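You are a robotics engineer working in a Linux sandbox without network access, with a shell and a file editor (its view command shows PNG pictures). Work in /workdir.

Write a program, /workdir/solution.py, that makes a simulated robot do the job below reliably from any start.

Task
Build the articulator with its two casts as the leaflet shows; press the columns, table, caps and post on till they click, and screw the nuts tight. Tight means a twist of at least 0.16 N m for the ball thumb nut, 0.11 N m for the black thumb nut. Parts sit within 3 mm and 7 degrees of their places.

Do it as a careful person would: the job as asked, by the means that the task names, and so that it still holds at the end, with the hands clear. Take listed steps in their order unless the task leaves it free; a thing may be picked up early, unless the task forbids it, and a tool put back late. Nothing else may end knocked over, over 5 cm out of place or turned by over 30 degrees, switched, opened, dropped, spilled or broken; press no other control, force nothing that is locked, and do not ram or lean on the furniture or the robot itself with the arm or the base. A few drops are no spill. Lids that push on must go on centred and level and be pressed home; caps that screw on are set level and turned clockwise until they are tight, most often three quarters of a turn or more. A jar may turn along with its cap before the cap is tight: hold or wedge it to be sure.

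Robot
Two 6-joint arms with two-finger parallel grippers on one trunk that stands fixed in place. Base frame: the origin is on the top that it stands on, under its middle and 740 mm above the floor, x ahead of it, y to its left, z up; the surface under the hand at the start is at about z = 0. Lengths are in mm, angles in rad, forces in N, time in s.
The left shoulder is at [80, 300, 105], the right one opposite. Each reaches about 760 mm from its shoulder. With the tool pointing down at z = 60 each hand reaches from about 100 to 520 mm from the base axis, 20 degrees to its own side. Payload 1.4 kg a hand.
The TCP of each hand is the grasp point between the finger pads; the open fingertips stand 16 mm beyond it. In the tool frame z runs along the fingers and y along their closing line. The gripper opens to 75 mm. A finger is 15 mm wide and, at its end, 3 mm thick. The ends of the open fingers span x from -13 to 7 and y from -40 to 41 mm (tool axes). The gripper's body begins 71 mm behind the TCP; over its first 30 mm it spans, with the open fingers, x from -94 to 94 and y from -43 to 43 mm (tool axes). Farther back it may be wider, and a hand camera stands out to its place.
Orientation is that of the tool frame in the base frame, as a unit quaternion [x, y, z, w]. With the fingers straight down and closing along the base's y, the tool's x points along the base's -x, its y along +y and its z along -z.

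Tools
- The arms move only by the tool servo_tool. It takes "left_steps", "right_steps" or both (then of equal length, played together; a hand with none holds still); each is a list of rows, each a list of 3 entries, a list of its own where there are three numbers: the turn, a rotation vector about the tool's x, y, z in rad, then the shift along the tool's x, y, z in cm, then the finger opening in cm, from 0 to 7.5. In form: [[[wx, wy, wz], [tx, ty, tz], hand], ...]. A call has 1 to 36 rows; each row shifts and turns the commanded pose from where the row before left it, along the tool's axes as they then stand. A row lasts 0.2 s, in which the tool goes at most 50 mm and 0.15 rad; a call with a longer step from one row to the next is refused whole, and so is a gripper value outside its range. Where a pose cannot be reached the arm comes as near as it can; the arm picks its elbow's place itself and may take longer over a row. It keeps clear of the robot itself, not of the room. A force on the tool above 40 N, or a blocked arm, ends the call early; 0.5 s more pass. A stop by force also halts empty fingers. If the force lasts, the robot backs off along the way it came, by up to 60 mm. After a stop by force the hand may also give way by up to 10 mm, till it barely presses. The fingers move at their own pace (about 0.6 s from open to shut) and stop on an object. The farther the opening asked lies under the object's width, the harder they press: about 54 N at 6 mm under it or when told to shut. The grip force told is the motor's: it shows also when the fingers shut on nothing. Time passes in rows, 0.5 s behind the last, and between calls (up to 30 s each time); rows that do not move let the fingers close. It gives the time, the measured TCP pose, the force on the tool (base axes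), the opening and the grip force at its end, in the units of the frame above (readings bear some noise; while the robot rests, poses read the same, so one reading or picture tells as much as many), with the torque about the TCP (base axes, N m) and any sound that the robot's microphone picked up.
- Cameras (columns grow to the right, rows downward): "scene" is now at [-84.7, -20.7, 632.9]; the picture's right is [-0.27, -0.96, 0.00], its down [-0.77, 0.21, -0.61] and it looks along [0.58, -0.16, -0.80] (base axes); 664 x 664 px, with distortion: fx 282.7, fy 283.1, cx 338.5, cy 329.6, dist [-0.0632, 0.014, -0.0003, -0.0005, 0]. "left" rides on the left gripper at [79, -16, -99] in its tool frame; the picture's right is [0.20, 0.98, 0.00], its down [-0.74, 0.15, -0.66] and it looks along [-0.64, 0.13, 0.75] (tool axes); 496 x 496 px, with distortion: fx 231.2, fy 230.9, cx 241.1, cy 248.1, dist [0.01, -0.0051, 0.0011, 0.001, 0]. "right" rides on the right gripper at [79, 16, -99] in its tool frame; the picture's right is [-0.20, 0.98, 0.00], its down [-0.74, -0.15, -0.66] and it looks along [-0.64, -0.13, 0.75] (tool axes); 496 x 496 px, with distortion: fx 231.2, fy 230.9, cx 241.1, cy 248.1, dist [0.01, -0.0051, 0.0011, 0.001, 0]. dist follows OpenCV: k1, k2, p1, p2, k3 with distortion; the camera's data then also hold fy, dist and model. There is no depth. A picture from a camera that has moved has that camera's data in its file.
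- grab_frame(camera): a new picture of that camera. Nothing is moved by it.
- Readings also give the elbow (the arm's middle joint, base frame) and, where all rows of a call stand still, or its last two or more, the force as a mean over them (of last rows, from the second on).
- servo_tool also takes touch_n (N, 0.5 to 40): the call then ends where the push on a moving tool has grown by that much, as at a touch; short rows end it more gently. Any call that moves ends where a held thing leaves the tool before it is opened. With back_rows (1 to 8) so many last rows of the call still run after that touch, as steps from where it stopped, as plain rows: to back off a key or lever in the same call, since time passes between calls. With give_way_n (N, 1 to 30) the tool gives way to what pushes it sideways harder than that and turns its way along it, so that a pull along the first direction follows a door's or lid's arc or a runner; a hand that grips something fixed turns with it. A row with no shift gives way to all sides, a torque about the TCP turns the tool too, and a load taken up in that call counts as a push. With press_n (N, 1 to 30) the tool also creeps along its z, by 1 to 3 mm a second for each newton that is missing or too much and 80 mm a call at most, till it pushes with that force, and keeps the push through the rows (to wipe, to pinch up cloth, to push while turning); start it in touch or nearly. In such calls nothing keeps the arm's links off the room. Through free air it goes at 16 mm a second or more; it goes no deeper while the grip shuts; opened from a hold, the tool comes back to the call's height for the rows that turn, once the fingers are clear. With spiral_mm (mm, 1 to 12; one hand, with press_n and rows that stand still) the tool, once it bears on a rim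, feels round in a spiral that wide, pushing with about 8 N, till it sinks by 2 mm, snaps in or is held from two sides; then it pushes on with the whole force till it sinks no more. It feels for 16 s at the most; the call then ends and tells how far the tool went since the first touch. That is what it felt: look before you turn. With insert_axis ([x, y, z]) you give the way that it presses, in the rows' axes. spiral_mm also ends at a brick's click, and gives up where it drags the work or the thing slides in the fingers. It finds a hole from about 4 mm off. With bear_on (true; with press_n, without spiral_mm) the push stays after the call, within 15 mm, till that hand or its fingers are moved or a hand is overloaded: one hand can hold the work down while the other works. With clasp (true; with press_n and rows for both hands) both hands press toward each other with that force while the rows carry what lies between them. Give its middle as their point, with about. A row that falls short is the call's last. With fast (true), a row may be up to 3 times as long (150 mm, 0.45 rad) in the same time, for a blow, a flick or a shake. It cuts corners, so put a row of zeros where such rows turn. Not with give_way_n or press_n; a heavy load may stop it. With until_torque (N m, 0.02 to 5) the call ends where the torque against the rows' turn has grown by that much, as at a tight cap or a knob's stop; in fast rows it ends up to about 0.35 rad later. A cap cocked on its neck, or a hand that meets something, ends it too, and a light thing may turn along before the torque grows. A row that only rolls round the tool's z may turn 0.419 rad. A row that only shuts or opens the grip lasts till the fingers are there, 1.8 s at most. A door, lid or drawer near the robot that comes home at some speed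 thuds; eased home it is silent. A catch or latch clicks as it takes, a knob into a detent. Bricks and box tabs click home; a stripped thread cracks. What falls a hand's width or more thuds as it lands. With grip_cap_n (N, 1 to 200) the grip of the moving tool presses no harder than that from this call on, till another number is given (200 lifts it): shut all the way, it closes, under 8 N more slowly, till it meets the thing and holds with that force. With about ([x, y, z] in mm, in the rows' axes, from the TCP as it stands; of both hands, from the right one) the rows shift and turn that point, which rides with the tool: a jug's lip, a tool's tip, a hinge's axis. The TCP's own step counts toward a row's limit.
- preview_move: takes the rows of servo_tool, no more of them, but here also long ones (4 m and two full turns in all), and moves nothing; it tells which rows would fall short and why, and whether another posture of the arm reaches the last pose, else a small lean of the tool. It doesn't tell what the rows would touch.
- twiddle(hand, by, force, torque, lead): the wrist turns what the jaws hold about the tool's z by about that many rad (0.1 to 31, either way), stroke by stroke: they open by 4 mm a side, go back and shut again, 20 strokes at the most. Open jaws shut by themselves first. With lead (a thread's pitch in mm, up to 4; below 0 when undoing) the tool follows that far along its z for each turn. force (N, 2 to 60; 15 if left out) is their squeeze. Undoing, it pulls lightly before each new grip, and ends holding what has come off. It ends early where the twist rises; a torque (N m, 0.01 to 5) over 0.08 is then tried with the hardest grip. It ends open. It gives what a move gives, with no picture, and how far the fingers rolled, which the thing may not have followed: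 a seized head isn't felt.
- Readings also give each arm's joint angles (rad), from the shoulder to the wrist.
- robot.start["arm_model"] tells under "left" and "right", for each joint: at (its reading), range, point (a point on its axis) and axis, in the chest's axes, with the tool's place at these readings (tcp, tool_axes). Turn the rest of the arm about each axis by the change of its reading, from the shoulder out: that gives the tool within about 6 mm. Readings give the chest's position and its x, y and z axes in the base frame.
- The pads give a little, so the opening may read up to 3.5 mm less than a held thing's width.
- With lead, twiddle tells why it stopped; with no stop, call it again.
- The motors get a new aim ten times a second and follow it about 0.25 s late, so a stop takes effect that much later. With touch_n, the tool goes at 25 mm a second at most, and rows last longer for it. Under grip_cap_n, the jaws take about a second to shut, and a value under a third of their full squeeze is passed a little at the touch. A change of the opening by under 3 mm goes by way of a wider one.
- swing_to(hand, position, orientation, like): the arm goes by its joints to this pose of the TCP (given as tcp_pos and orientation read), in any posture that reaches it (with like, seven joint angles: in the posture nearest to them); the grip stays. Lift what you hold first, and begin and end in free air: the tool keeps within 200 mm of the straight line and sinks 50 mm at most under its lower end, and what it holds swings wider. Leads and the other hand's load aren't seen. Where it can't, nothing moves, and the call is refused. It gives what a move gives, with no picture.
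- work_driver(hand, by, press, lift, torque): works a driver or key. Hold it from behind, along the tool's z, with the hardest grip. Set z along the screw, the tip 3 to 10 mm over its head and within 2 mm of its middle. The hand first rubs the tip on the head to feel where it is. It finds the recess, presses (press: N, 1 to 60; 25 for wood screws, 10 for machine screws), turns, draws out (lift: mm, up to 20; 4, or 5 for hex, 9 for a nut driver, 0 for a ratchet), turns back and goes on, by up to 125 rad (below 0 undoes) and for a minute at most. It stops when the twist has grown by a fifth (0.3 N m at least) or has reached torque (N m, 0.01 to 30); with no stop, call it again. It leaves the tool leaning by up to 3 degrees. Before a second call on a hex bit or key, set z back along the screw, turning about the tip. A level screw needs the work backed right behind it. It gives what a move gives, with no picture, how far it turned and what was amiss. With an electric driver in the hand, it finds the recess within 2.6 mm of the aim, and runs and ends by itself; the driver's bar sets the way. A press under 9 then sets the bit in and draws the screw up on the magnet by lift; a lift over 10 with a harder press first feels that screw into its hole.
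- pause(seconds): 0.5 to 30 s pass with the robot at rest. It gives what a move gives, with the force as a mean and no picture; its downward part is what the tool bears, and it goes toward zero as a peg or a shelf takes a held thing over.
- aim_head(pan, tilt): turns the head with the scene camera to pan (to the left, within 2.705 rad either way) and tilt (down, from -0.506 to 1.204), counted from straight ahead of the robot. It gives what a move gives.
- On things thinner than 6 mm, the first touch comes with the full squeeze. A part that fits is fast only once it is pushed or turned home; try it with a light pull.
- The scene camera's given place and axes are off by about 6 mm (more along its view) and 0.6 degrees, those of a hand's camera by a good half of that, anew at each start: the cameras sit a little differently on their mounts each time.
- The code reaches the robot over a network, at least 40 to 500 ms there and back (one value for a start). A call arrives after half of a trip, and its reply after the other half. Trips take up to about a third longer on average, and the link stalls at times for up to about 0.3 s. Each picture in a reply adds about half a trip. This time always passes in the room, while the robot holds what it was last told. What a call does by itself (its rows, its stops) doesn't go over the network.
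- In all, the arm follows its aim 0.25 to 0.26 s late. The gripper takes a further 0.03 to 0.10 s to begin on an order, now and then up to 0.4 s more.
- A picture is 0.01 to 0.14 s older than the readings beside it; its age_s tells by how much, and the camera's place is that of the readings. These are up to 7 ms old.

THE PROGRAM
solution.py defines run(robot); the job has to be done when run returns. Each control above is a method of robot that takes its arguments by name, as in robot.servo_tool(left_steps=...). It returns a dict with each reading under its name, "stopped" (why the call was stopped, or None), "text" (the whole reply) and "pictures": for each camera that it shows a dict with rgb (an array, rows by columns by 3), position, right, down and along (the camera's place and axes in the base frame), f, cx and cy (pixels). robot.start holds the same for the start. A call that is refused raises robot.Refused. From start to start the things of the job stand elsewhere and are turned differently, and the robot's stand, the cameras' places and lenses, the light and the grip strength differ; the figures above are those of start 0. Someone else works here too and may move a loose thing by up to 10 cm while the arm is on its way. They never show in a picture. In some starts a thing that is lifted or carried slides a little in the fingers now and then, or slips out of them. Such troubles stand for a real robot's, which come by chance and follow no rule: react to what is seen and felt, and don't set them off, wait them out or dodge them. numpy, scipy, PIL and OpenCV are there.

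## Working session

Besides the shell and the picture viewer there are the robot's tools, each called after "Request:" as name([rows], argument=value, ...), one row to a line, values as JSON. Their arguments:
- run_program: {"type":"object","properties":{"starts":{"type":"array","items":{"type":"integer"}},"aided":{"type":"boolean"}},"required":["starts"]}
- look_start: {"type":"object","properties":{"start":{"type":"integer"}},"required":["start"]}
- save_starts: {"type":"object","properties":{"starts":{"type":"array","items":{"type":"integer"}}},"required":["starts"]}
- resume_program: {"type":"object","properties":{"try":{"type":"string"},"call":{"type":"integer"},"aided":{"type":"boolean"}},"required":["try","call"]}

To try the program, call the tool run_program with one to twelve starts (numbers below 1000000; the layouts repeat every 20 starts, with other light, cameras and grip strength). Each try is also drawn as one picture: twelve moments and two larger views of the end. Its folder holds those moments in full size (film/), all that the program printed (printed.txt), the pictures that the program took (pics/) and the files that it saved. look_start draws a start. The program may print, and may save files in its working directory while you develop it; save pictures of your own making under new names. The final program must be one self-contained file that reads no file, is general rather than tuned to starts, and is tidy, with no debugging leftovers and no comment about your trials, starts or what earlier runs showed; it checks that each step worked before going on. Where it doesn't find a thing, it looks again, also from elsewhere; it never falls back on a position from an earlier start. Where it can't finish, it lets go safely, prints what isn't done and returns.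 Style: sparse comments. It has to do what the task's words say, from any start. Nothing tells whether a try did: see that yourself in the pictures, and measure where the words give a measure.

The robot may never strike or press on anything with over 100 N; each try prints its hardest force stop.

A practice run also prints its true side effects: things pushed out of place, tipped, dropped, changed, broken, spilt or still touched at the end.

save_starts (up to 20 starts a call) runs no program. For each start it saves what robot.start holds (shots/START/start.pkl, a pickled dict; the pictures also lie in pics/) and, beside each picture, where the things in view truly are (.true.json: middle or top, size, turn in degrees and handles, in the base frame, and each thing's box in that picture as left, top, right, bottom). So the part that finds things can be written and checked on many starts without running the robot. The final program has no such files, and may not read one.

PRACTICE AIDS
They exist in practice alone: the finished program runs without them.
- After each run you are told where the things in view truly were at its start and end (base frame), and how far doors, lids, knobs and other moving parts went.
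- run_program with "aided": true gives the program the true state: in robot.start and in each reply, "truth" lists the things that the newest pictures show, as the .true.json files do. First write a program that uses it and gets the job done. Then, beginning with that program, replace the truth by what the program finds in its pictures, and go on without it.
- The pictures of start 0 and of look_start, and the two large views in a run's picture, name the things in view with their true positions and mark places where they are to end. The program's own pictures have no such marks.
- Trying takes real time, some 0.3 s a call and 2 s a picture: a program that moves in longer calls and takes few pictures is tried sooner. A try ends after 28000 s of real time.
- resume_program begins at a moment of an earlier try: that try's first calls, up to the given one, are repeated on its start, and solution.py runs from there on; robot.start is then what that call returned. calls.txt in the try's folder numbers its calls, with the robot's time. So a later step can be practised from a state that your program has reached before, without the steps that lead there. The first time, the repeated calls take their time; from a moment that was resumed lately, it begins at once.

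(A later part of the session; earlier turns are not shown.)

```bash
cd /workdir; cat src/h_arms.py src/i_plan.py src/j_eyes.py
```

```text
# ---------------------------------------------------------------- moving

DOWN = np.diag([-1., 1., -1.])
MAST = (np.zeros(3), np.array([-30., 0, 600]), 45)


class Trouble(Exception):
    """A step did not work."""


def pointing(yaw, pitch):
    """Tool axes with the fingers pitched forward from straight down."""
    return rot(UP * yaw) @ rot((0, -pitch, 0)) @ DOWN


def raised(T, height):
    return pose(T[:3, 3] + height * UP, T[:3, :3])


def above(world, hand, T, height, near=None, lean=1., room=.04):
    """The joint readings for a pose over T that leans forward as little as the arm needs; None out of reach."""
    chain, pitch = world.chains[hand], 0.
    side = cross(unit((T[:3, 3] - chain.point[0]) * (1, 1, 0)), UP)
    while pitch < lean:
        q = world.joints(hand, nudge(T, np.r_[height * UP, pitch * side]), near)
        if chain.room(q) > room:
            return q
        pitch += min(room + .003 - chain.room(q), .06)
    return None


def from_rod(points, rod):
    a, b, radius = rod
    share = np.clip((points - a) @ (b - a) / ((b - a) @ (b - a)), 0, 1)
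    return np.linalg.norm(points - a - share[:, None] * (b - a), axis=1).min(initial=1e3) - radius


class Space:
    """What a hand and its load have to keep clear of: the things, the robot, and all that lies behind the board."""
    FAR = 30.

    def __init__(self, world, hand, gap, load=None, without=(), alone=False, floor=0.):
        self.world, self.hand, self.floor = world, hand, floor
        self.bodies = [(hand_shape(hand, round(gap)), np.eye(4))]
        if load:
            self.bodies.append((world.shape(load), world.relative(load, hand)[0]))
        self.corners = np.concatenate([carry(T, shape.cloud[::3]) for shape, T in self.bodies[1:]] + [self.bodies[0][0].corners])
        self.things = [(world.shape(n), world.at(n)) for n in world.things() if n not in ('board', load, *without)]
        self.cloud = np.concatenate([np.empty((0, 3))] + [carry(T, shape.cloud) for shape, T in self.things])
        self.sparse = self.cloud[thinned(self.cloud, 12)]
        self.rods = [MAST, world.rods(hand)[0]]
        if not alone:
            other = HANDS[hand == 'left']
            self.rods += world.rods(other) + [(*carry(world.at(other), [(0, 0, -30), (0, 0, -110)]), 100)]
        self.board = world.at('board') if world.known('board') else None

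    def clearance(self, q):
        T, joints = self.world.tool(self.hand, q)
        corners = carry(T, self.corners)
        least = min(from_rod(corners, rod) for rod in self.rods)
        for a, b in ((2, 3), (3, 5)):
            least = min(least, from_rod(self.sparse, (joints[a], joints[b], 50)))
        if self.board is not None:
            local = carry(inv(self.board), corners)
            ground = BOARD.low[2] * (abs(local[:, :2]) > BOARD.high[:2] + 4).any(1)
            least = min(least, (local[:, 2] - ground).min() - self.floor, BACK - (local[:, 0] * np.sign(self.board[0, 0])).max())
        for shape, local in self.bodies:
            least = shape.distance(carry(inv(T @ local), self.cloud), min(least, self.FAR))
        for shape, place in self.things if least < 6 else ():
            least = shape.distance(carry(inv(place), corners), least)
        return least

    def walk(self, nodes, ends):
        """Joint readings along straight legs with their clearances; None if they come too near something."""
        path, first, last = [(nodes[0], ends[0])], *(self.world.tool(self.hand, q)[0][:3, 3] for q in (nodes[0], nodes[-1]))
        for a, b in zip(nodes, nodes[1:]):
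            done = 0
            while done < 1:
                T, J, _ = self.world.chains[self.hand].forward(path[-1][0])
                rate = J @ (b - a)
                step = np.clip(4 + 1.2 * path[-1][1], 6, 40)
                done = min(1, done + 1 / max(norm(rate[:3]) / step, norm(rate[3:]) / min(step / 120, .135), 1e-6))
                q = a + (b - a) * done
                here, clear = self.world.tool(self.hand, q)[0][:3, 3], self.clearance(q)
                if clear < min(14, ends[0] - 1 + .15 * norm(here - first), ends[1] - 1 + .15 * norm(here - last)):
                    return None
                path.append((q, clear))
        return [q for q, _ in path[1:]]

    def route(self, start, goal):
        """A free way between two postures: straight, else over raised poses, else by chance."""
        world, hand, chance = self.world, self.hand, np.random.default_rng(0)
        ends, heights = [self.clearance(q) for q in (start, goal)], (0, 25, 50, 90, 140)
        out, back = ([[]] + [[above(world, hand, world.tool(hand, q)[0], h, q) for h in sorted({25, top})] for top in heights[1:]]
                     for q in (start, goal))
        ways = [out[i] + back[k][::-1] for i, k in sorted(product(range(5), repeat=2), key=sum)]
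        for _ in range(100):
            jitter = [q + chance.normal(size=6) * (.15, .25, .25, .3, .1, .2) - .25 * np.eye(6)[1] for q in (start, goal)]
            ways.append(out[chance.integers(2)] + jitter + back[chance.integers(2)])
        for vias in ways:
            if all(world.chains[hand].room(q) > .03 for q in vias):
                path = self.walk([start, *vias, goal], ends)
                if path is not None:
                    return path
        raise Trouble(f'no free way for the {hand} hand')


class Arms:
    """Moves the hands to true poses, and keeps track of the commanded ones, of their loads and of what is heard."""

    def __init__(self, robot, world):
        self.robot, self.world, self.aim, self.heard = robot, world, dict(world.read), []
        self.opening, self.load, self.balked = dict.fromkeys(HANDS, 75.), dict.fromkeys(HANDS), set()

    def listen(self, reply):
        self.heard += re.findall('snap|click|pop|crack', str(reply.get('heard', '')))
        return reply

    def play(self, hand, path, free=True, **options):
        """Runs rows through a list of joint readings and openings. In free air the next move starts from the readings."""
        world, aim, rows, pace = self.world, self.aim[hand], [], 2 if options.get('fast') else 1
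        for goal in path:
            if np.isscalar(goal):
                self.opening[hand] = float(np.clip(goal, 0, 75))
            T = aim if np.isscalar(goal) else world.chains[hand].forward(goal)[0]
            step, aim = (inv(aim) @ T).round(9), T
            count = int(max(norm(step[:3, 3]) / 49, norm(rotvec(step)) / .148) / pace) + 1
            turn, shift = rotvec(step) / count, step[:3, 3] / count / 10
            rows += [[turn.tolist(), (rot(-turn * k) @ shift).tolist(), self.opening[hand] / 10] for k in range(count)]
        for i in range(0, len(rows), 36):
            reply = self.listen(self.robot.servo_tool(**{hand + '_steps': rows[i:i + 36]}, **options))
            world.sense(reply)
            if reply['stopped']:
                break
        self.aim[hand] = world.read[hand] if free or reply['stopped'] or 'out of reach' in reply['text'] else aim
        if self.load[hand] and world.gap[hand] < 3:
            name, self.load[hand] = self.load[hand], None
            world.forget(name)
            raise Trouble(f'the {name} slipped out of the {hand} hand')
        return reply

    def line(self, hand, *goals, step=12., **options):
        """Goes along straight lines from the commanded pose through true poses; a number among them is a new opening."""
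        world, path = self.world, []
        q = world.chains[hand].solve(self.aim[hand], world.q[hand])
        q = world.q[hand] if q is None else q
        start = world.tool(hand, q)[0]
        for goal in goals:
            if np.isscalar(goal):
                path.append(goal)
                continue
            way = between(start, goal)
            count = int(max(norm(way[:3]), 130 * norm(way[3:])) / step) + 1
            for k in range(count):
                q = above(world, hand, nudge(start, way * (k + 1) / count), 0, q, .12, .005)
                if q is None:
                    raise Trouble(f'out of reach of the {hand} hand')
                path.append(q)
            start = goal
        return self.play(hand, path, **options)

    def lift(self, hand, height, *first):
        q = above(self.world, hand, self.world.at(hand), height, self.world.q[hand])
        if q is not None or first:
            self.line(hand, *first, self.world.at(hand) if q is None else self.world.tool(hand, q)[0], step=8)

    def travel(self, hand, goal, opening=None, floor=0.):
        """Goes round whatever is in the way to the joint readings goal."""
        if goal is None:
            raise Trouble(f'out of reach of the {hand} hand')
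        if opening is not None and not self.load[hand]:
            self.opening[hand] = float(opening)
        for _ in range(3):
            space = Space(self.world, hand, max(self.world.gap[hand], self.opening[hand]), self.load[hand], floor=floor)
            if not self.play(hand, space.route(self.world.q[hand], goal))['stopped']:
                return
        raise Trouble(f'the {hand} hand is blocked')

    def park(self, hand, floor=0.):
        """Draws a hand back to its own side."""
        goal = np.array([-.35, -.15, 1.6, 1.3, np.pi / 2, 0])
        if abs(self.world.q[hand] - goal).max() > .1:
            self.travel(hand, goal, floor=floor)


# ---------------------------------------------------------------- choosing grips

Stance = namedtuple('Stance', 'cost pose')
Plan = namedtuple('Plan', 'cost hand grip grasp pose')
PAD = np.array([.5, 0, 13.5])
SLANT = 1.08
DEAR = 20.


def grasp(grip, way, pitch):
    """The hand's pose in a part's frame."""
    R, height = pointing(way - np.pi / 2, pitch), grip.low + 2.8 * np.cos(pitch) + 5.7 * abs(np.sin(pitch))
    return pose((grip.x, grip.y, min(height, grip.high - 1) if abs(pitch) < 1 else (grip.low + grip.high) / 2) - R @ PAD, R)


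def slant(T):
    return np.pi - tilt_of(T)


def alike(T, turns):
    """The poses in which a part looks as it does at T."""
    return [T @ flat(yaw=2 * np.pi * k / (turns or 24)) for k in range(turns or 24)]


def nearest(T, turns, like):
    """Of the poses in which a part looks as it does at T, the one nearest to like."""
    yaw = yaw_of(inv(T) @ like)
    return T @ flat(yaw=np.round(yaw * turns / (2 * np.pi)) * 2 * np.pi / turns if turns else yaw)


def priced(poses, extra=0.):
    """The poses in which a hand could work at the board, each with a cost for its lean."""
    return [Stance(extra + .45 * slant(T) + 2 * T[2, 1] ** 2, T) for T in poses if slant(T) < SLANT and abs(T[2, 1]) < .5]


def stance(space, options, rise, limit=DEAR):
    """The cheapest of the options that is free and in reach, also when raised by rise."""
    world, hand, found, best = space.world, space.hand, [], None
    chain = world.chains[hand]
    for cost, T in options:
        q = world.joints(hand, T) if cost < limit else None
        high = world.joints(hand, raised(T, rise), q) if chain.room(q) > .06 else None
        if chain.room(high) > .03:
            room = min(chain.room(q), chain.room(high))
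            found.append((cost + 2 * max(.2 - room, 0) + .08 * q[5] ** 2 + .15 * (q[4] - np.pi / 2) ** 2 + max(1.1 - q[2], 0), T, q))
    for cost, T, q in sorted(found, key=lambda f: f[0]):
        if cost < limit and space.clearance(q) > .8:
            clear = min(space.clearance(world.joints(hand, raised(T, h), q)) for h in (7, (7 + rise) / 2, rise))
            cost += .06 * max(8 - clear, 0) + .3 * max(3 - clear, 0)
            if clear > 1.2 and cost < limit:
                best, limit = Stance(cost, T), cost
    return best


def plan_move(world, name, rise, options, end_rise):
    """The best hand and grip for taking a part to one of the hand's poses that options(grasp) lists, or None."""
    part, best, limit = PARTS[name], None, DEAR
    sources = alike(world.at(name) @ flat(yaw=heading(world.at(name)[2]) * (part.turns == 0)), part.turns)
    spaces = {(hand, grip): [Space(world, hand, min(grip.width + 14, 75), alone=True),
                             Space(world, hand, min(grip.width + 8, 75), without=[name], alone=True)]
              for hand, grip in product(HANDS, part.grips)}
    for pitch, grip in product(np.radians(sorted(range(176, -177, -8), key=abs)), part.grips):
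        for way in [np.pi / 2] if grip.way is None else [grip.way, grip.way + np.pi]:
            G = grasp(grip, way, pitch)
            picks = priced([T @ G for T in sources], .15 * part.grips.index(grip))
            ends = options(G) if picks else []
            for hand in HANDS if ends else ():
                pick = stance(spaces[hand, grip][0], picks, rise, limit - min(end.cost for end in ends))
                end = pick and stance(spaces[hand, grip][1], ends, end_rise, limit - pick.cost)
                if end:
                    limit = pick.cost + end.cost
                    best = Plan(limit, hand, grip, G, pick.pose)
    return best


def free_spots(world, name):
    """Empty places on the board, the nearest to the base first."""
    board = world.at('board')
    cloud = np.concatenate([carry(world.at(n), world.shape(n).cloud[::3]) for n in world.things() if n not in ('board', name)])
    spots = [pose(carry(board, (x, y, 0))) for x, y in product(range(-100, 101, 25), range(-300, 301, 25))]
    room = [np.linalg.norm(cloud[:, :2] - T[:2, 3], axis=1).min() - world.shape(name).radius for T in spots]
    cost = [norm(T[:3, 3] - world.at('base')[:3, 3]) + 8 * max(35 - r, 0) for T, r in zip(spots, room)]
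    return [spots[i] for i in np.argsort(cost)]


def restings(world, name, G, spots):
    """The hand's poses that set a part down as upright as the grasp allows, and turned so that it is easy to take again."""
    shape, found = SHAPES[name], []
    for lean in {min(slant(G), lean) for lean in (SLANT - .01, .8, .5, .2)}:
        T = shape.lying(toward(G[:3, 2], -UP, slant(G) - lean))
        rest = shape.settle(T[2, :3])
        cost = 3 * angle(rest, UP) + 2 * angle(rest, T[2, :3])
        for spot, swing in product(spots, alike(np.eye(4), 16)):
            end = spot @ swing @ T
            facing = (1 - end[:3, 0] @ world.at('base')[:3, 0]) * bool(TURNS[name]) if rest[2] > .9 else (1 + end[0, 2]) * (rest[2] > -.9)
            found += priced([raised(end, 1) @ G], cost + .5 * facing)
    return found


# ---------------------------------------------------------------- looking

TWINS = ['incisal table', 'black nut']
STATIONS = [(-75, -250), (-75, -70), (-75, 90), (-75, 260), (35, -140), (35, -300), (35, 20), (35, 200)]


class Eyes:
    """Keeps the world up to date from pictures."""

    def __init__(self, robot, world, arms):
        self.robot, self.world, self.arms, self.fast = robot, world, arms, set()

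    def missing(self):
        return [name for name in SHAPES if not self.world.nodes[name].known]

    def look(self, camera, unsure=()):
        """Takes a picture and fits it. Unsure things are fitted after the rest; what is not there is marked missing."""
        world, held = self.world, self.arms.load.get(camera)
        view = View(world, camera, self.arms.listen(self.robot.grab_frame(camera=camera))['pictures'][camera])
        if view.hand and world.gap[camera] > 45 and not held and world.doubt(view.camera, camera)[:3].max() > .25:
            view.best_fit([camera])
        apart = [kin for name in [*unsure, *filter(None, self.arms.load.values())] for kin in world.family(name)]
        view.matches = view.best_fit([name for name in world.things() if name not in apart])
        view.balance()
        if held:
            self.track(view, held)
        if view.quality(view.matches) > .6:
            poor = [name for name, match in view.matches.items() if telling(match) and not matched(match)]
            for name in [*unsure, *poor]:
                if world.known(name) and name not in ('board', held, *self.fast):
                    self.check(view, name, name in poor)
        return view

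    def track(self, view, name):
        """Fits the load. It counts as having slid in the fingers only where that matches clearly better."""
        world, before, best = self.world, self.world.save(), None
        pivot, up = carry(inv(world.nodes[name].local), PAD), world.at(view.hand)[2]
        for slide in (.15, 1.5, 5):
            world.restore(before)
            world.loosen(name, slide * np.array([.5, .05, 1, .002, .03, .002]), pivot, rot((0, np.arctan2(up[0], up[2]), 0)))
            match = view.best_fit([name]).get(name)
            if match and (best is None or match.edge > view.matches[name].edge + .04):
                best, view.matches[name] = world.save(), match
            if not match or match.edge > .93:
                break
        world.restore(best or before)

    def check(self, view, name, moved):
        world, before = self.world, self.world.save()
        if moved:
            world.loosen(name, spread(2.5, 1.5 * (world.nodes[name].parent != 'board'), .04 * (name in PINS), .05))
        view.matches.update(view.best_fit(world.family(name)))
        if not matched(view.matches.get(name)):
            world.restore(before)
            if telling(view.matches.get(name)) and view.matches[name].edge < .45 and view.hand:
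                self.lose(view, name)

    def lose(self, view, name):
        for lost in TWINS if name in TWINS else [name]:
            if lost == name or self.world.nodes[lost].parent == 'board':
                self.world.forget(lost)
        self.find(view, self.missing())

    def confirm(self, hand, name):
        """Looks at one thing, and marks it missing unless it is seen."""
        view = self.look(hand, [name])
        if self.world.known(name) and not matched(view.matches.get(name)) and name not in self.fast:
            self.lose(view, name)

    def find(self, view, names, beyond=False):
        """Things of a clear colour go first, so that they are not taken for the grey ones."""
        for name in sorted(names, key=lambda n: (n != 'base', n in PINS, SHAPES[n].colour in GREYS, -SHAPES[n].radius * (n not in PINS))):
            if name in self.missing():
                view.find([n for n in TWINS if n in self.missing()] if name in TWINS else [name], beyond)

    def survey(self, x, y):
        """Looks over the board from high above a place on it."""
        world, arms = self.world, self.arms
        board = nearest(world.at('board'), 2, np.eye(4))
        spot, floor = carry(board, (x, y, 0)), max(SHAPES[name].high[2] for name in self.missing())
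        hand = HANDS[int(spot[1] < 0)]
        out = spot - world.chains[hand].point[0]
        arms.park(HANDS[hand == 'left'], floor)
        arms.travel(hand, above(world, hand, pose(spot, pointing(.6 * np.arctan2(out[1], out[0]), 0)), max(floor + 36, 130)), 75, floor)
        return self.look(hand)

    def overview(self):
        for hand in HANDS:
            self.arms.park(hand, max([SHAPES[name].high[2] for name in self.missing()], default=0))
        return self.look('scene')

    def discover(self):
        """Finds the board and the coloured things from the head, and the rest from the hands."""
        for hand in HANDS:
            View(self.world, hand, self.robot.start['pictures'][hand]).best_fit([hand])
            self.arms.play(hand, [self.world.q[hand] - np.eye(6)[1] * lift for lift in (.03, .08, .16, .25)])
        for pan, tilt in ((None, None), (0, 1.05), (-.3, 1.15)):
            if pan is not None:
                self.world.sense(self.robot.aim_head(pan=pan, tilt=tilt))
                self.world.nodes['scene'].known = False
            view = self.overview()
            if view.find_board() and view.find_board() and matched(view.best_fit(['board']).get('board')):
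                self.find(view, [n for n in self.missing() if n == 'base' or n not in PINS and SHAPES[n].colour not in GREYS])
                self.world.loosen_alone('board', spread(3, 1, 0, .01))
                for name in self.world.family('board')[1:]:
                    self.world.loosen(name, spread(1.5, 0, 0, .03))
                return self.search(False)
            self.world.nodes['board'].known = False
        raise Trouble('the board was not found')

    def search(self, from_head=True):
        """Looks for what is missing: from the head, then from the hands, at last also beside the board."""
        if self.missing() and from_head:
            self.find(self.overview(), self.missing())
        for beyond, station in product((False, True), STATIONS):
            if self.missing():
                self.find(self.survey(*station), self.missing(), beyond)
        if self.missing():
            raise Trouble('not found: ' + ', '.join(self.missing()))
```

```bash
cd /workdir; cat src/k_job.py; cat dev/m5.py dev/wrap.py dev/build.py
```

```text
# ---------------------------------------------------------------- the job

class Job:
    def __init__(self, robot):
        self.world, self.chance = World(robot.start, SHAPES), np.random.default_rng(0)
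        self.arms = Arms(robot, self.world)
        self.eyes = Eyes(robot, self.world, self.arms)

    def seat_of(self, name):
        return self.world.at(PARTS[name].on) @ pose(PARTS[name].seat)

    def miss(self, name, target=None):
        """How far a part is from its seat, or from another target."""
        T = self.world.at(name)
        return between(nearest(self.seat_of(name) if target is None else target, PARTS[name].turns, T), T)

    def on_peg(self, name):
        if not (self.world.known(name) and self.world.known(PARTS[name].on)) or name in self.arms.load.values():
            return False
        off = self.miss(name)
        return norm(off[:2]) < 2.5 and off[2] < PARTS[name].depth and norm(off[3:]) < .1

    def in_place(self, name):
        if name in self.eyes.fast:
            return self.world.known(name)
        return PARTS[name].joint in ('rest', 'pin') and self.on_peg(name) and self.miss(name)[2] < 2.5

    def due(self):
        return [name for name in PARTS if not self.in_place(name)]

    def fasten(self, name):
        self.world.attach(name, PARTS[name].on)
        self.eyes.fast.add(name)

    def top(self, name, T):
        """How far a part stands up above the fingertips of a hand at T."""
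        return carry(self.world.at(name), SHAPES[name].corners)[:, 2].max() - carry(T, PAD)[2] + 3

    def reach(self, name, plan):
        """Brings the open fingers round a part by sight."""
        world, arms, eyes, hand, turns = self.world, self.arms, self.eyes, plan.hand, TURNS[name]
        like = plan.pose @ inv(plan.grasp)

        def goal(height=0.):
            if not world.known(name) or norm(world.at(name)[:3, 3] - like[:3, 3]) > 12:
                raise Trouble(f'the {name} is not where it was')
            T = nearest(world.at(name), turns, like) @ plan.grasp
            return nudge(T, np.r_[height * unit(UP - T[2, 1] * T[:3, 1]), 0, 0, 0])

        arms.park(HANDS[hand == 'left'])
        top = self.top(name, plan.pose)
        arms.travel(hand, above(world, hand, goal(max(top + 12, 40)), 0), min(plan.grip.width + 14, 75))
        world.loosen(name, spread(1, 0, 0, .03) * (world.nodes[name].parent == 'board'))
        eyes.confirm(hand, name)
        arms.line(hand, goal(min(top + 3, 15)), goal(5))
        eyes.look(hand)
        arms.line(hand, goal(), step=3)

    def take(self, name, plan, rise):
        world, arms, hand, turns = self.world, self.arms, plan.hand, TURNS[name]
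        self.reach(name, plan)
        arms.play(hand, [0], False, grip_cap_n=200)
        if not -4.5 < world.gap[hand] - plan.grip.width < 2:
            world.loosen(name, spread(4, 0, 0, .1))
            raise Trouble(f'missed the {name}')
        if world.nodes[name].parent != 'board':
            world.loosen(world.root(name), spread(1, 0, 0, .015))
        # The fingers have centred the part and squared it to their pads.
        seen, middle, doubt = world.relative(name, hand)[0], carry(plan.grasp, PAD), world.doubt(name, hand)
        meant = nearest(inv(plan.grasp), turns, seen)
        middle = carry(inv(meant), PAD) if turns == 0 else middle
        R = rot((0, between(meant, seen)[4], 0)) @ meant[:3, :3]
        world.put(name, hand, pose(carry(seen, middle) * (1, 0, 1) - R @ middle, R), np.zeros(6))
        world.loosen(name, np.hypot((.8, .3, .6, .008, .012, .008), doubt * (1, 0, 1, 0, 1, 0)), middle)
        arms.load[hand] = name
        arms.lift(hand, rise)

    def carrying(self, hand, target, like):
        """The hand's pose near like that brings its load to target."""
        name = self.arms.load[hand]
        local = self.world.relative(name, hand)[0]
        T = nearest(target, TURNS[name], like @ local) @ inv(local)
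        if norm(T[:3, 3] - like[:3, 3]) > 15:
            raise Trouble(f'the {name} or its place has moved')
        return T

    def watch(self, hand):
        """Looks at the load and at what it goes onto."""
        name, due = self.arms.load[hand], self.due()
        match = self.eyes.look(hand).matches.get(name)
        for other in self.due():
            if other not in due or not self.world.known('base'):
                raise Trouble(f'the {other} has lost its place')
        if telling(match) and match.edge < .5:
            self.arms.balked.add(name)
            raise Trouble(f'the {name} has turned in the fingers')

    def align(self, hand, target, like, height):
        """Brings the load down to a height over its target by sight."""
        for _ in range(3):
            goal = self.carrying(hand, target(), like)
            self.arms.line(hand, raised(goal, height + 6), raised(goal, height), step=6)
            self.watch(hand)
            off = self.miss(self.arms.load[hand], raised(target(), height))
            print('  off', off[:3], np.degrees(off[3:]), 'in hand', self.world.nodes[self.arms.load[hand]].local[:3, 3])
            if norm(off[:2]) < 3.5 and off[2] > -4 and norm(off[3:]) < .04:
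                return

    def bring(self, hand, like, height):
        self.arms.park(HANDS[hand == 'left'])
        self.arms.travel(hand, above(self.world, hand, like, height + 12))
        self.watch(hand)

    def release(self, hand, parent):
        world, arms, name = self.world, self.arms, self.arms.load[hand]
        arms.load[hand] = None
        arms.balked.discard(name)
        world.attach(name, parent)
        world.loosen(name, spread(.7, 1.5, .02, .02 * bool(TURNS[name])))
        arms.lift(hand, self.top(name, world.at(hand)) + 8, raised(world.at(hand), -.5), world.gap[hand] + 9)
        self.eyes.look(hand, [name])

    def spots(self, name):
        spots = free_spots(self.world, name)
        return [spots[i] for i in self.chance.choice(30, 5, replace=False)]

    def set_down(self, hand):
        world, name = self.world, self.arms.load[hand]
        local = world.relative(name, hand)[0]
        space = Space(world, hand, min(world.gap[hand] + 9, 75), without=[name], alone=True)
        place = stance(space, restings(world, name, inv(local), self.spots(name)), 15)
        if not place:
            raise Trouble(f'no place to set the {name} down')
        target = raised(place.pose @ local, -1)
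        self.bring(hand, place.pose, 7)
        self.align(hand, lambda: target, place.pose, 7)
        self.arms.line(hand, raised(self.carrying(hand, target, place.pose), -2), step=2, free=False)
        self.release(hand, 'board')

    def lower(self, hand, like):
        """Lowers the load from just over its seat; where it bears on a tip or rim, it is slid over once."""
        world, arms, name = self.world, self.arms, self.arms.load[hand]
        part = PARTS[name]
        rest, slid = THREAD * (part.joint == 'screw'), part.joint == 'pin'
        for push in range(4):
            goal, off = self.carrying(hand, self.seat_of(name), like), self.miss(name)
            if push and part.depth - 4 < off[2] < part.depth + 2:
                if slid:
                    return False
                arms.line(hand, nudge(goal, np.r_[-1.5 * unit(off[:2]), off[2] - 3, 0, 0, 0]), step=.7, free=False)
                slid = True
            arms.line(hand, raised(goal, min(off[2] - 3, part.depth + 2)), raised(goal, rest - 4), step=2.5, free=False, touch_n=14)
            world.loosen('base', spread(.5, 0, 0, .006))
            self.watch(hand)
            off = self.miss(name)
            print('  seen', off[:3], np.degrees(off[3:]))
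            if norm(off[:2]) < 2.5 and off[2] < (rest + .8 + (norm(off[:2]) < .9) if rest else 1.8):
                return True
        return False

    def fit(self, hand, like):
        world, arms, name = self.world, self.arms, self.arms.load[hand]
        part = PARTS[name]
        self.bring(hand, like, part.depth + 7)
        arms.heard.clear()

        def clicked():
            return arms.heard[-1:] in (['snap'], ['click'])

        for _ in range(5):
            self.align(hand, lambda: self.seat_of(name), like, part.depth + 7)
            if self.lower(hand, like) or clicked():
                break
        else:
            arms.balked.add(name)
            arms.lift(hand, part.depth + 8)
            raise Trouble(f'the {name} does not go on')
        if part.joint == 'click' and not clicked():
            arms.line(hand, raised(self.carrying(hand, self.seat_of(name), like), -12), step=2, free=False)
        self.release(hand, part.on)
        print('  ends', world.nodes[name].local[:3, 3], np.degrees(rotvec(world.nodes[name].local)))
        if not self.on_peg(name):
            raise Trouble(f'the {name} does not sit right')
        if part.joint == 'click' and clicked():
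            self.fasten(name)
        if self.in_place(name):
            play = spread(.3, .4, .004, 1) if part.joint == 'click' else spread(.8, .6, .008, 1)
            world.expect(name, part.on, nearest(pose(part.seat), part.turns, world.relative(name, part.on)[0]), play)
        if name in COVERS:
            self.fasten(COVERS[name])

    def twisting(self, name):
        """The plan for the hand that can turn farthest about a nut, and its poses along a stroke."""
        world, grip, best = self.world, PARTS[name].grips[0], (None, [])
        G = grasp(grip, np.pi / 2, 0)
        for hand in HANDS:
            space, run = Space(world, hand, grip.width + 12, without=[name], alone=True), []
            poses = [T @ G for T in alike(self.seat_of(name), 0)[::-1]]
            postures = [above(world, hand, T, THREAD, lean=.06, room=.01) for T in poses]
            free = [q is not None and abs(q[5]) < 1.9 and space.clearance(q) > 1 for q in postures]
            for T, ok in list(zip(poses, free)) * 2:
                run = run + [T] if ok else []
                best = (hand, run) if len(run) > len(best[1]) else best
        if len(best[1]) < 4:
            raise Trouble(f'no room to turn the {name}')
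        return Plan(0, best[0], grip, G, best[1][0]), best[1]

    def screw(self, name):
        """Turns a nut down stroke by stroke, bearing on it a little so that nothing under it is pulled off."""
        world, arms = self.world, self.arms
        plan, run = self.twisting(name)
        hand, stops = plan.hand, 0
        print('  range', hand, len(run))
        self.reach(name, plan)
        for stroke in range(40):
            left = self.miss(name)[2]
            poses = [nearest(world.at(name), 0, T @ inv(plan.grasp)) @ plan.grasp for T in run]
            low = world.at(hand)[2, 3] - poses[0][2, 3] - 3.5
            pace = dict(fast=True, until_torque=.35) if left > 2.2 else dict(until_torque=TIGHT[name] + .09)
            reply = arms.line(hand, 0, *[raised(T, low) for T in poses], step=36, free=False, grip_cap_n=25, **pace)
            done = int(np.argmin([norm(between(T, world.at(hand))[3:]) for T in poses]))
            arms.line(hand, raised(world.at(hand), -1), plan.grip.width + 10, *poses[done::-1], step=36, fast=True)
            world.nodes[name].local = raised(world.nodes[name].local, -done / 24)
            world.loosen(name, spread(.05, .4, .002, 0))
            world.loosen('base', spread(1, 0, 0, .02))
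            self.eyes.look(hand, [name])
            print('  stroke', done, self.miss(name)[:3], 'base', world.nodes['base'].local[:2, 3], np.degrees(yaw_of(world.nodes['base'].local)).round(2))
            if not self.on_peg(name):
                break
            stops = stops + 1 if reply['stopped'] and left <= 2.2 else 0
            if stops == 2:
                self.fasten(name)
                break
        arms.lift(hand, self.top(name, world.at(hand)) + 8)

    def add(self, name):
        """Takes the next action toward seating a part."""
        world, arms, part = self.world, self.arms, PARTS[name]
        for hand, load in arms.load.items():
            if load and (load != name or load in arms.balked):
                return self.set_down(hand)
        if part.joint == 'screw' and self.on_peg(name):
            return self.screw(name)

        def seatings(G, lift=0.):
            return priced([raised(T, lift) @ G for T in alike(self.seat_of(name), part.turns)])

        if name not in arms.load.values():
            rise = 42 if world.nodes[name].parent == 'rack' else 15 + max(part.depth - self.miss(name)[2], 0) * (norm(self.miss(name)[:2]) < 15)
            spots = self.spots(name)
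            plan = (plan_move(world, name, rise, seatings, part.depth + 8)
                    or plan_move(world, name, rise, lambda G: restings(world, name, G, spots), 15))
            if not plan:
                raise Trouble(f'no way to take the {name}')
            self.take(name, plan, rise)
        hand = world.nodes[name].parent
        space = Space(world, hand, min(world.gap[hand] + 9, 75), without=[name], alone=True)
        place = stance(space, seatings(inv(world.nodes[name].local), 2.5), part.depth + 3)
        return self.fit(hand, place.pose) if place else self.set_down(hand)

    def free_hands(self):
        """Opens and lifts a hand that has shut without a load."""
        for hand in HANDS:
            if not self.arms.load[hand] and self.arms.opening[hand] == 0:
                self.arms.lift(hand, 30, max(self.world.gap[hand] + 12, 30))

    def work(self):
        tries = Counter()
        self.eyes.discover()
        while self.due():
            name = self.due()[0]
            tries[name] += 1
            if tries[name] > 12:
                return
            try:
                self.free_hands()
                self.eyes.search()
                if self.due()[:1] == [name]:
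                    self.add(name)
            except Trouble as trouble:
                print(trouble)
_screw = Job.screw
def screw(self, n):
    _screw(self, n)
    if START % 2 and n != 'left ball nut' and n in self.eyes.fast:
        w, A = self.world, self.arms
        plan, run = self.twisting(n); h = plan.hand; self.reach(n, plan)
        T = raised(w.at(h), -3.5); N = w.at(n)
        A.line(h, 0, T, free=False, grip_cap_n=25)
        for k in range(1, 11):
            r = A.line(h, N @ flat(yaw=-.04 * k) @ inv(N) @ T, free=False)
            print('  curve', k, r[h + '_moment'][2], round(float(yaw_of(w.read[h])), 3))
            if r[h + '_moment'][2] > .5: break
        A.lift(h, 40, raised(w.at(h), -1), 40)
        w.loosen('base', spread(2, 0, 0, .1)); self.eyes.look(h); state(self, n)
Job.screw = screw
def run(robot):
    robot = Spy(robot)
    try:
        job = Job(robot); job.work()
        snapshot(job); builtins.print('due', job.due()[:3])
    except Exception as e:
        log(traceback.format_exc()); builtins.print(repr(e))


# ================================================================ DEV ONLY
import pickle, os, time, sys, traceback, builtins, glob
from PIL import Image, ImageDraw
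np.set_printoptions(precision=2, suppress=True, linewidth=200)
LOG = open('log.txt', 'w', buffering=1)
def log(*a): builtins.print(*a, file=LOG)
SAID = []
def print(*a):
    log(*a)
    if not str(a[0]).startswith(' ') and len(SAID) < 6: SAID.append(a); builtins.print(*a)
def short(k):
    out = {}
    for a, v in k.items():
        if a.endswith('_steps'):
            out[a[0]] = f"{len(v)}rows {np.round(10 * np.sum([r[1] for r in v], 0), 1)} {np.round(np.sum([r[0] for r in v], 0), 2)} g{10 * v[-1][2]:.0f}"
        else: out[a] = np.round(v, 2).tolist() if isinstance(v, (list, float)) else v
    return ' '.join(f'{a}={v}' for a, v in out.items())
class Spy:
    def __init__(s, robot):
        s.r, s.start, s.Refused, s.n, s.f = robot, robot.start, robot.Refused, 0, open('calls.pkl', 'wb')
        pickle.dump(robot.start, s.f)
    def __getattr__(s, name):
        def call(**k):
            s.n += 1
            try: r = getattr(s.r, name)(**k)
            except s.Refused as e:
                log(s.n, name, short(k), 'REFUSED', e); pickle.dump((name, k, None), s.f); raise
            pickle.dump((name, k, dict(r)), s.f); s.f.flush()
            if name != 'grab_frame':
                h = k.get('hand') or ('left' if 'left_steps' in k else 'right')
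                extra = [l[:60] for l in r['text'].split('\n') if l.strip() and not l.startswith(('left_', 'right_', 'chest', 'head', 'time')) and 'joints allow' not in l]
                log(s.n, f"t{r['time']:.0f}", '' if name == 'servo_tool' else name, short(k), '->', r[h + '_tcp_pos'], 'F', r[h + '_force'], 'M', r[h + '_moment'], 'gap', r[h + '_finger_gap'], r[h + '_gripper_force'], *extra)
            return r
        return call
def overlay(view, S=2, gamma=.75, text=''):
    w = view.world; im = cv2.resize((255 * (view.picture.rgb / 255.) ** gamma).astype(np.uint8), None, fx=S, fy=S, interpolation=cv2.INTER_CUBIC)
    for n, (i, _, _) in (view.visible(w.things()) if w.things() else {}).items():
        e = view.edges(w.shape(n), w.relative(n, view.camera)[0], i)
        for p in (e.pixel + .5) * S - .5: cv2.circle(im, (int(round(p[0])), int(round(p[1]))), 0, (0, 255, 255), -1)
    im = Image.fromarray(im); im = im.rotate(180) if view.hand else im
    ImageDraw.Draw(im).text((5, im.height - 14), text, fill=(255, 255, 0))
    return im
_look = Eyes.look
def look(self, camera, *a, **k):
    t = time.process_time(); v = _look(self, camera, *a, **k); n = self.robot.n
    focus = [x for x in [*(a[0] if a else ()), self.arms.load.get(camera)] if x]
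    log(n, 'LOOK', camera, f'{time.process_time() - t:.1f}s all {weighted(v.matches.values()):.2f}', {x: np.round(m, 2).tolist() for x, m in v.matches.items() if x in focus or not matched(m)})
    os.makedirs('ov', exist_ok=True); overlay(v, text=f'{n} {camera} {focus}').save(f'ov/{n:04d}.jpg', quality=88)
    return v
Eyes.look = look
TRUE = {'base': (310, -85), 'red column': (420, 155), 'blue column': (420, 220), 'cross bar': (230, 55), 'left ball nut': (360, 155), 'right ball nut': (360, 220), 'incisal table': (300, 155), 'black nut': (405, -50),
 'left teal cap': (240, 160), 'right teal cap': (240, 220), 'red cap': (405, -110), 'post': (300, 220), 'green plate': (225, -200), 'lower cast': (230, -297), 'upper cast': (230, -394), 'wax bite': (327, 60), 'orange plate': (320, -240), 'upper frame': (430, -360),
 'left lock pin': (415, -170), 'right lock pin': (415, -210), 'incisal pin': (415, -250), 'rack': (415, -210)}
def prior(w):
    w.put('board', None, flat(305, -85, 8), spread(.3, .05, .0003, .001))
    for n, (x, y) in TRUE.items():
        w.put(n, None, flat(x, y, 8), spread(.5, .05, .04 if 'pin' in n else .001, .005)); w.attach(n, 'board')
def snapshot(job):
    shapes = {n: x.shape for n, x in job.world.nodes.items()}
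    for x in job.world.nodes.values(): x.shape = None
    def plain(o): return {k: v for k, v in vars(o).items() if k not in ('robot', 'world', 'arms', 'eyes')}
    w = dict(vars(job.world)); w['nodes'] = {n: vars(x) for n, x in w['nodes'].items()}; w['chains'] = {n: vars(x) for n, x in w['chains'].items()}
    os.makedirs('snap', exist_ok=True)
    pickle.dump((w, plain(job.arms), plain(job.eyes), plain(job), job.arms.robot.n), open(f'snap/{job.arms.robot.n:04d}.pkl', 'wb'))
    for n, x in job.world.nodes.items(): x.shape = shapes[n]
    log('SNAP', job.arms.robot.n)
def revive(robot, path):
    w, arms, eyes, rest, robot.n = pickle.load(open(path, 'rb'))
    def make(cls, d):
        o = cls.__new__(cls); vars(o).update(d); return o
    w['nodes'] = {n: make(Node, dict(d, shape=SHAPES.get(n))) for n, d in w['nodes'].items()}; w['chains'] = {n: make(Chain, d) for n, d in w['chains'].items()}; w['located'] = {}
    world = make(World, w); A = Arms(robot, world); vars(A).update(arms); E = Eyes(robot, world, A); vars(E).update(eyes)
    return make(Job, dict(rest, world=world, arms=A, eyes=E))
START = int(os.getcwd().rsplit('start', 1)[1]) if 'start' in os.getcwd() else -1
_add = Job.add
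def add(self, name):
    log('ADD', name); snapshot(self)
    return _add(self, name)
Job.add = add
_plan = plan_move
def plan_move(world, name, *a):
    t = time.process_time(); p = _plan(world, name, *a)
    log(f'  plan {time.process_time() - t:.1f}s', p and f"{p.hand} c{p.cost:.2f} grip{PARTS[name].grips.index(p.grip)} pitch {np.degrees(slant(p.grasp)):.0f} slant {np.degrees(slant(p.pose)):.0f} yaw {np.degrees(wrap(yaw_of(p.pose)+np.pi)):.0f}")
    return p
_find = Eyes.find
def find(self, view, names, *a):
    t = time.process_time(); was = self.missing(); _find(self, view, names, *a); w = self.world
    if was:
        log(f'  FIND {time.process_time() - t:.1f}s', {n: (np.round(w.relative(n, 'board')[0][:2, 3] + (305, -85)).astype(int).tolist(), np.round(view.matches[n], 2).tolist()) for n in was if n not in self.missing()}, 'still', self.missing())
        overlay(view, text='find').save(f'ov/{self.robot.n:04d}f.jpg', quality=88)
Eyes.find = find
def state(job, n):
    w = job.world; B = w.relative('base', 'board')[0]
    print('  nut', w.nodes[n].local[:3, 3], 'base', B[:2, 3], np.degrees(yaw_of(B)).round(2))
import sys,glob
s=''.join(open(f).read() for f in sorted(glob.glob('/workdir/src/[a-z]_*.py')))
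if len(sys.argv)>1: s+=open('/workdir/dev/wrap.py').read()+'\n'+open(sys.argv[1]).read()
open('/workdir/solution.py','w').write(s);compile(s,'solution.py','exec');print(len(s.split('\n')),'lines')
```

```bash
cd /workdir; cat dev/u2.py; sed -n '/def crowded/,$p' /tmp/src_014/f_view.py | head -120; grep -n "def " /tmp/src_014/f_view.py; cat dev/lg.sh; cat dev/sim.py
```

```text
exec(open('/workdir/dev/lib.py').read())
def viewat(run,n):
    """the view of the picture taken at call n (a snapshot with that number must exist)"""
    C=CALLS.setdefault(run,None) or CALLS.__setitem__(run,calls(run)) or CALLS[run]
    w=snapworld(run,n);cam=C[n][1]['camera'];v=View(w,cam,C[n][2]['pictures'][cam]);return w,v,C[n][2].get('truth')
CALLS={}
def crop(v,name,size=300,text=''):
    w=v.world;im=overlay(v,3,[name]);c=v.pixels(carry(w.at(name),SHAPES[name].middle))*3
    r=max(90,3*1.25*SHAPES[name].radius*v.picture.focal[0]/norm(carry(w.relative(name,v.camera)[0],SHAPES[name].middle)))
    if v.hand: c=im.width-c
    im=im.crop((int(c[0]-r),int(c[1]-r),int(c[0]+r),int(c[1]+r))).resize((size,size),Image.LANCZOS);ImageDraw.Draw(im).text((2,2),text,fill=(255,255,0));return im
if __name__=='__main__':
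    ims=[]
    for run,n,name in [('015_start12',96,'red column'),('015_start12',96,'left teal cap'),('015_start11',91,'upper frame'),('015_start19',73,'upper cast'),('015_start17',89,'green plate')]:
        w,v,truth=viewat(run,n);t=time.process_time();h=Hunt(v,name,np.random.default_rng(0));t1=time.process_time()
        for free in (False,True):
            G=h.guesses(rests(name),free);t2=time.process_time();print(name,free,len(G),round(t1-t,2),round(t2-t1,2));t1=t2
            for T in (G+G+G)[:3]:
                w.put(name,'board',T,np.zeros(6));ims.append(crop(v,name,text=f'{name} {free}'))
    tile(ims,6)
    def crowded(self, name, T):
        """Whether another thing already takes up that place."""
        world, points = self.world, carry(T, self.world.shape(name).cloud[::3])
        return any(world.shape(other).distance(carry(inv(world.at(other)), points), 1) < -3
                   for other in world.things() if other != 'board' and world.root(other) != world.root(name))

    def candidates(self, name, beyond):
        """Where a missing thing may be: in the rack, on the board or, with beyond, beside it."""
        world, shape = self.world, self.world.shape(name)
        if name in PINS:
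            taken = [world.relative(pin, 'rack')[0][:3, 3] for pin in PINS if world.known(pin)]
            for T in [flat(0, y) for y in RACK_HOLES] if world.known('rack') else ():
                if all(norm(p - T[:3, 3]) > 12 for p in taken):
                    yield 'rack', T, spread(.3, .2, .03, 0)
            return
        spots = np.array(list(product(range(-248, 249, 4), range(-448, 449, 4), (0.,))))
        outside = (abs(spots[:, :2]) > BOARD.high[:2]).any(1)
        spots = spots[outside] + BOARD.low[2] * UP if beyond else spots[~outside]
        found, tried = sorted(self.guesses(name, np.eye(4), spots), key=lambda guess: -guess[0]), []
        for score, T in found:
            if len(tried) == 4 or score < max(.65 * found[0][0], .15):
                return
            if all(norm(step[:3]) + norm(step[3:]) * shape.radius > 14 for step in (between(T, other) for other in tried)):
                tried.append(T)
                yield 'board', T, spread(3, .05, .001, min(3 / shape.radius, .15) * bool(TURNS[name]))

    def find(self, names, beyond=False):
        """Looks all over the picture for things that are missing. Of things that look alike, the best
        match is settled first."""
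        world, names = self.world, list(names)
        while names:
            before, best = world.save(), (0,)
            for name in names:
                for parent, local, sigma in list(self.candidates(name, beyond)):
                    world.put(name, parent, local, sigma)
                    if parent == 'rack':
                        world.loosen(name, spread(0, 0, .025, 0), (0, 0, 20))
                    matches = {} if self.crowded(name, world.at(name)) else self.fit(world.family(name))
                    match, edge = matches.get(name), weighted(matches.values())
                    if match and edge > .7 + .1 * beyond and match.tint > .45 and match.share > .4 and not self.crowded(name, world.at(name)):
                        if edge + .5 * match.tint + .3 * match.share > best[0]:
                            best = edge + .5 * match.tint + .3 * match.share, name, world.save(), match
                    world.restore(before)
                    if best[0] > 1.5 and len(names) == 1:
                        break
            if not best[0]:
                return
            world.restore(best[2])
            names.remove(best[1])
            self.matches[best[1]] = best[3]
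9:def weighted(matches):
14:def matched(match):
18:def telling(match):
26:    def __init__(self, world, camera, data):
36:    def balance(self):
44:    def pixels(self, points):
47:    def clear(self, points, without=None):
61:    def visible(self, names):
75:    def motion(self, T, local):
82:    def edges(self, shape, T, index):
89:    def search(self, shown, cover, chance):
121:    def measure(self, name, shown, reach):
139:    def fit(self, names, boldness=1.5, seed=0):
167:    def quality(self, matches):
173:    def best_fit(self, names, good=.78, least=.6, tries=(1.5, 3, 8)):
186:    def find_board(self):
204:    def guesses(self, name, rest, spots):
225:            def pixels(local, where):
237:    def crowded(self, name, T):
243:    def candidates(self, name, beyond):
263:    def find(self, names, beyond=False):
#!/bin/bash
# usage: lg.sh run [from-pattern] [to-pattern]
f=/workdir/runs/$1/log.txt
if [ -n "$2" ]; then sed -n "/^$2/,/^${3:-ZZZZ}/p" $f; else cat $f; fi | sed -E 's/  +/ /g; s/\[ /[/g; s/ \]/]/g; s/, /,/g; s/\[-?0\.0? -?0\.0? -?0\.0?\]/0/g' | cut -c1-${W:-260}
"""Offline smoke test: a kinematic robot without pictures (looks are skipped)."""
import sys,os;os.environ['OMP_NUM_THREADS']='1'
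os.makedirs('/tmp/sim_start'+sys.argv[1],exist_ok=True);os.chdir('/tmp/sim_start'+sys.argv[1])
exec(compile(open('/workdir/solution.py').read(),'solution.py','exec'))
class Fake:
    class Refused(Exception): pass
    def __init__(s,st):
        s.start=st;s.r={k:v for k,v in st.items() if k!='pictures'};s.T={h:pose(st[h+'_tcp_pos'],Rotation.from_quat(st[h+'_orientation']).as_matrix()) for h in HANDS};s.t=0
        s.ch={h:Chain(st['arm_model'][h],np.array(st['chest position'])) for h in HANDS};s.q={h:np.array(st[h+'_joint angles'])[Chain.JOINTS] for h in HANDS}
    def servo_tool(s,**k):
        for h in HANDS:
            rows=k.get(h+'_steps',[]);assert len(rows)<=36
            for w,t,g in rows:
                assert norm(w)<=.15*(3 if k.get('fast') else 1);assert norm(t)<=5*(3 if k.get('fast') else 1)
                s.T[h]=s.T[h]@pose(np.array(t)*10,rot(w));s.q[h]=s.ch[h].solve(s.T[h],s.q[h]);s.t+=.2
                assert s.ch[h].room(s.q[h])>-.02,s.q[h]
                s.r[h+'_finger_gap']=g*10 if g else WIDTH[0]
            q=np.insert(s.q[h],2,0);s.r.update({h+'_tcp_pos':s.T[h][:3,3].round(1).tolist(),h+'_orientation':Rotation.from_matrix(s.T[h][:3,:3]).as_quat().tolist(),h+'_joint angles':q.tolist()})
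        s.t+=.7;return dict(s.r,time=s.t,stopped='x' if 'until_torque' in k and not k.get('fast') else None,text='',heard='snap' if 'touch_n' in k else '')
    def twiddle(s,**k): return dict(s.r,time=s.t,stopped=None,text='')
WIDTH=[0]
_reach=Job.reach
def reach(self,name,plan): WIDTH[0]=plan.grip.width-1;return _reach(self,name,plan)
Job.reach=reach
class V: pass
def nolook(self,camera,unsure=()):
    w=self.world;n=self.arms.load.get(camera)
    if n and norm(JOB[0].miss(n)[:2])<3 and JOB[0].miss(n)[2]<THREAD*(PARTS[n].joint=='screw'):
        h=JOB[0].miss(n)[2]-THREAD*(PARTS[n].joint=='screw');self.arms.line(camera,raised(w.at(camera),-h))
    v=V();v.matches={n:Match(1,100,1,1) for n in SHAPES};return v
JOB=[];_i=Job.__init__
def init(s,r): _i(s,r);JOB.append(s)
Job.__init__=init
Eyes.look=nolook
Eyes.find=lambda *a:None
Eyes.discover=lambda self:prior(self.world)
t0=time.time();F=Fake(pickle.load(open(f'/workdir/shots/{sys.argv[1]}/start.pkl','rb')));run(F);builtins.print('cpu',round(time.time()-t0),'sim',round(F.t))
```

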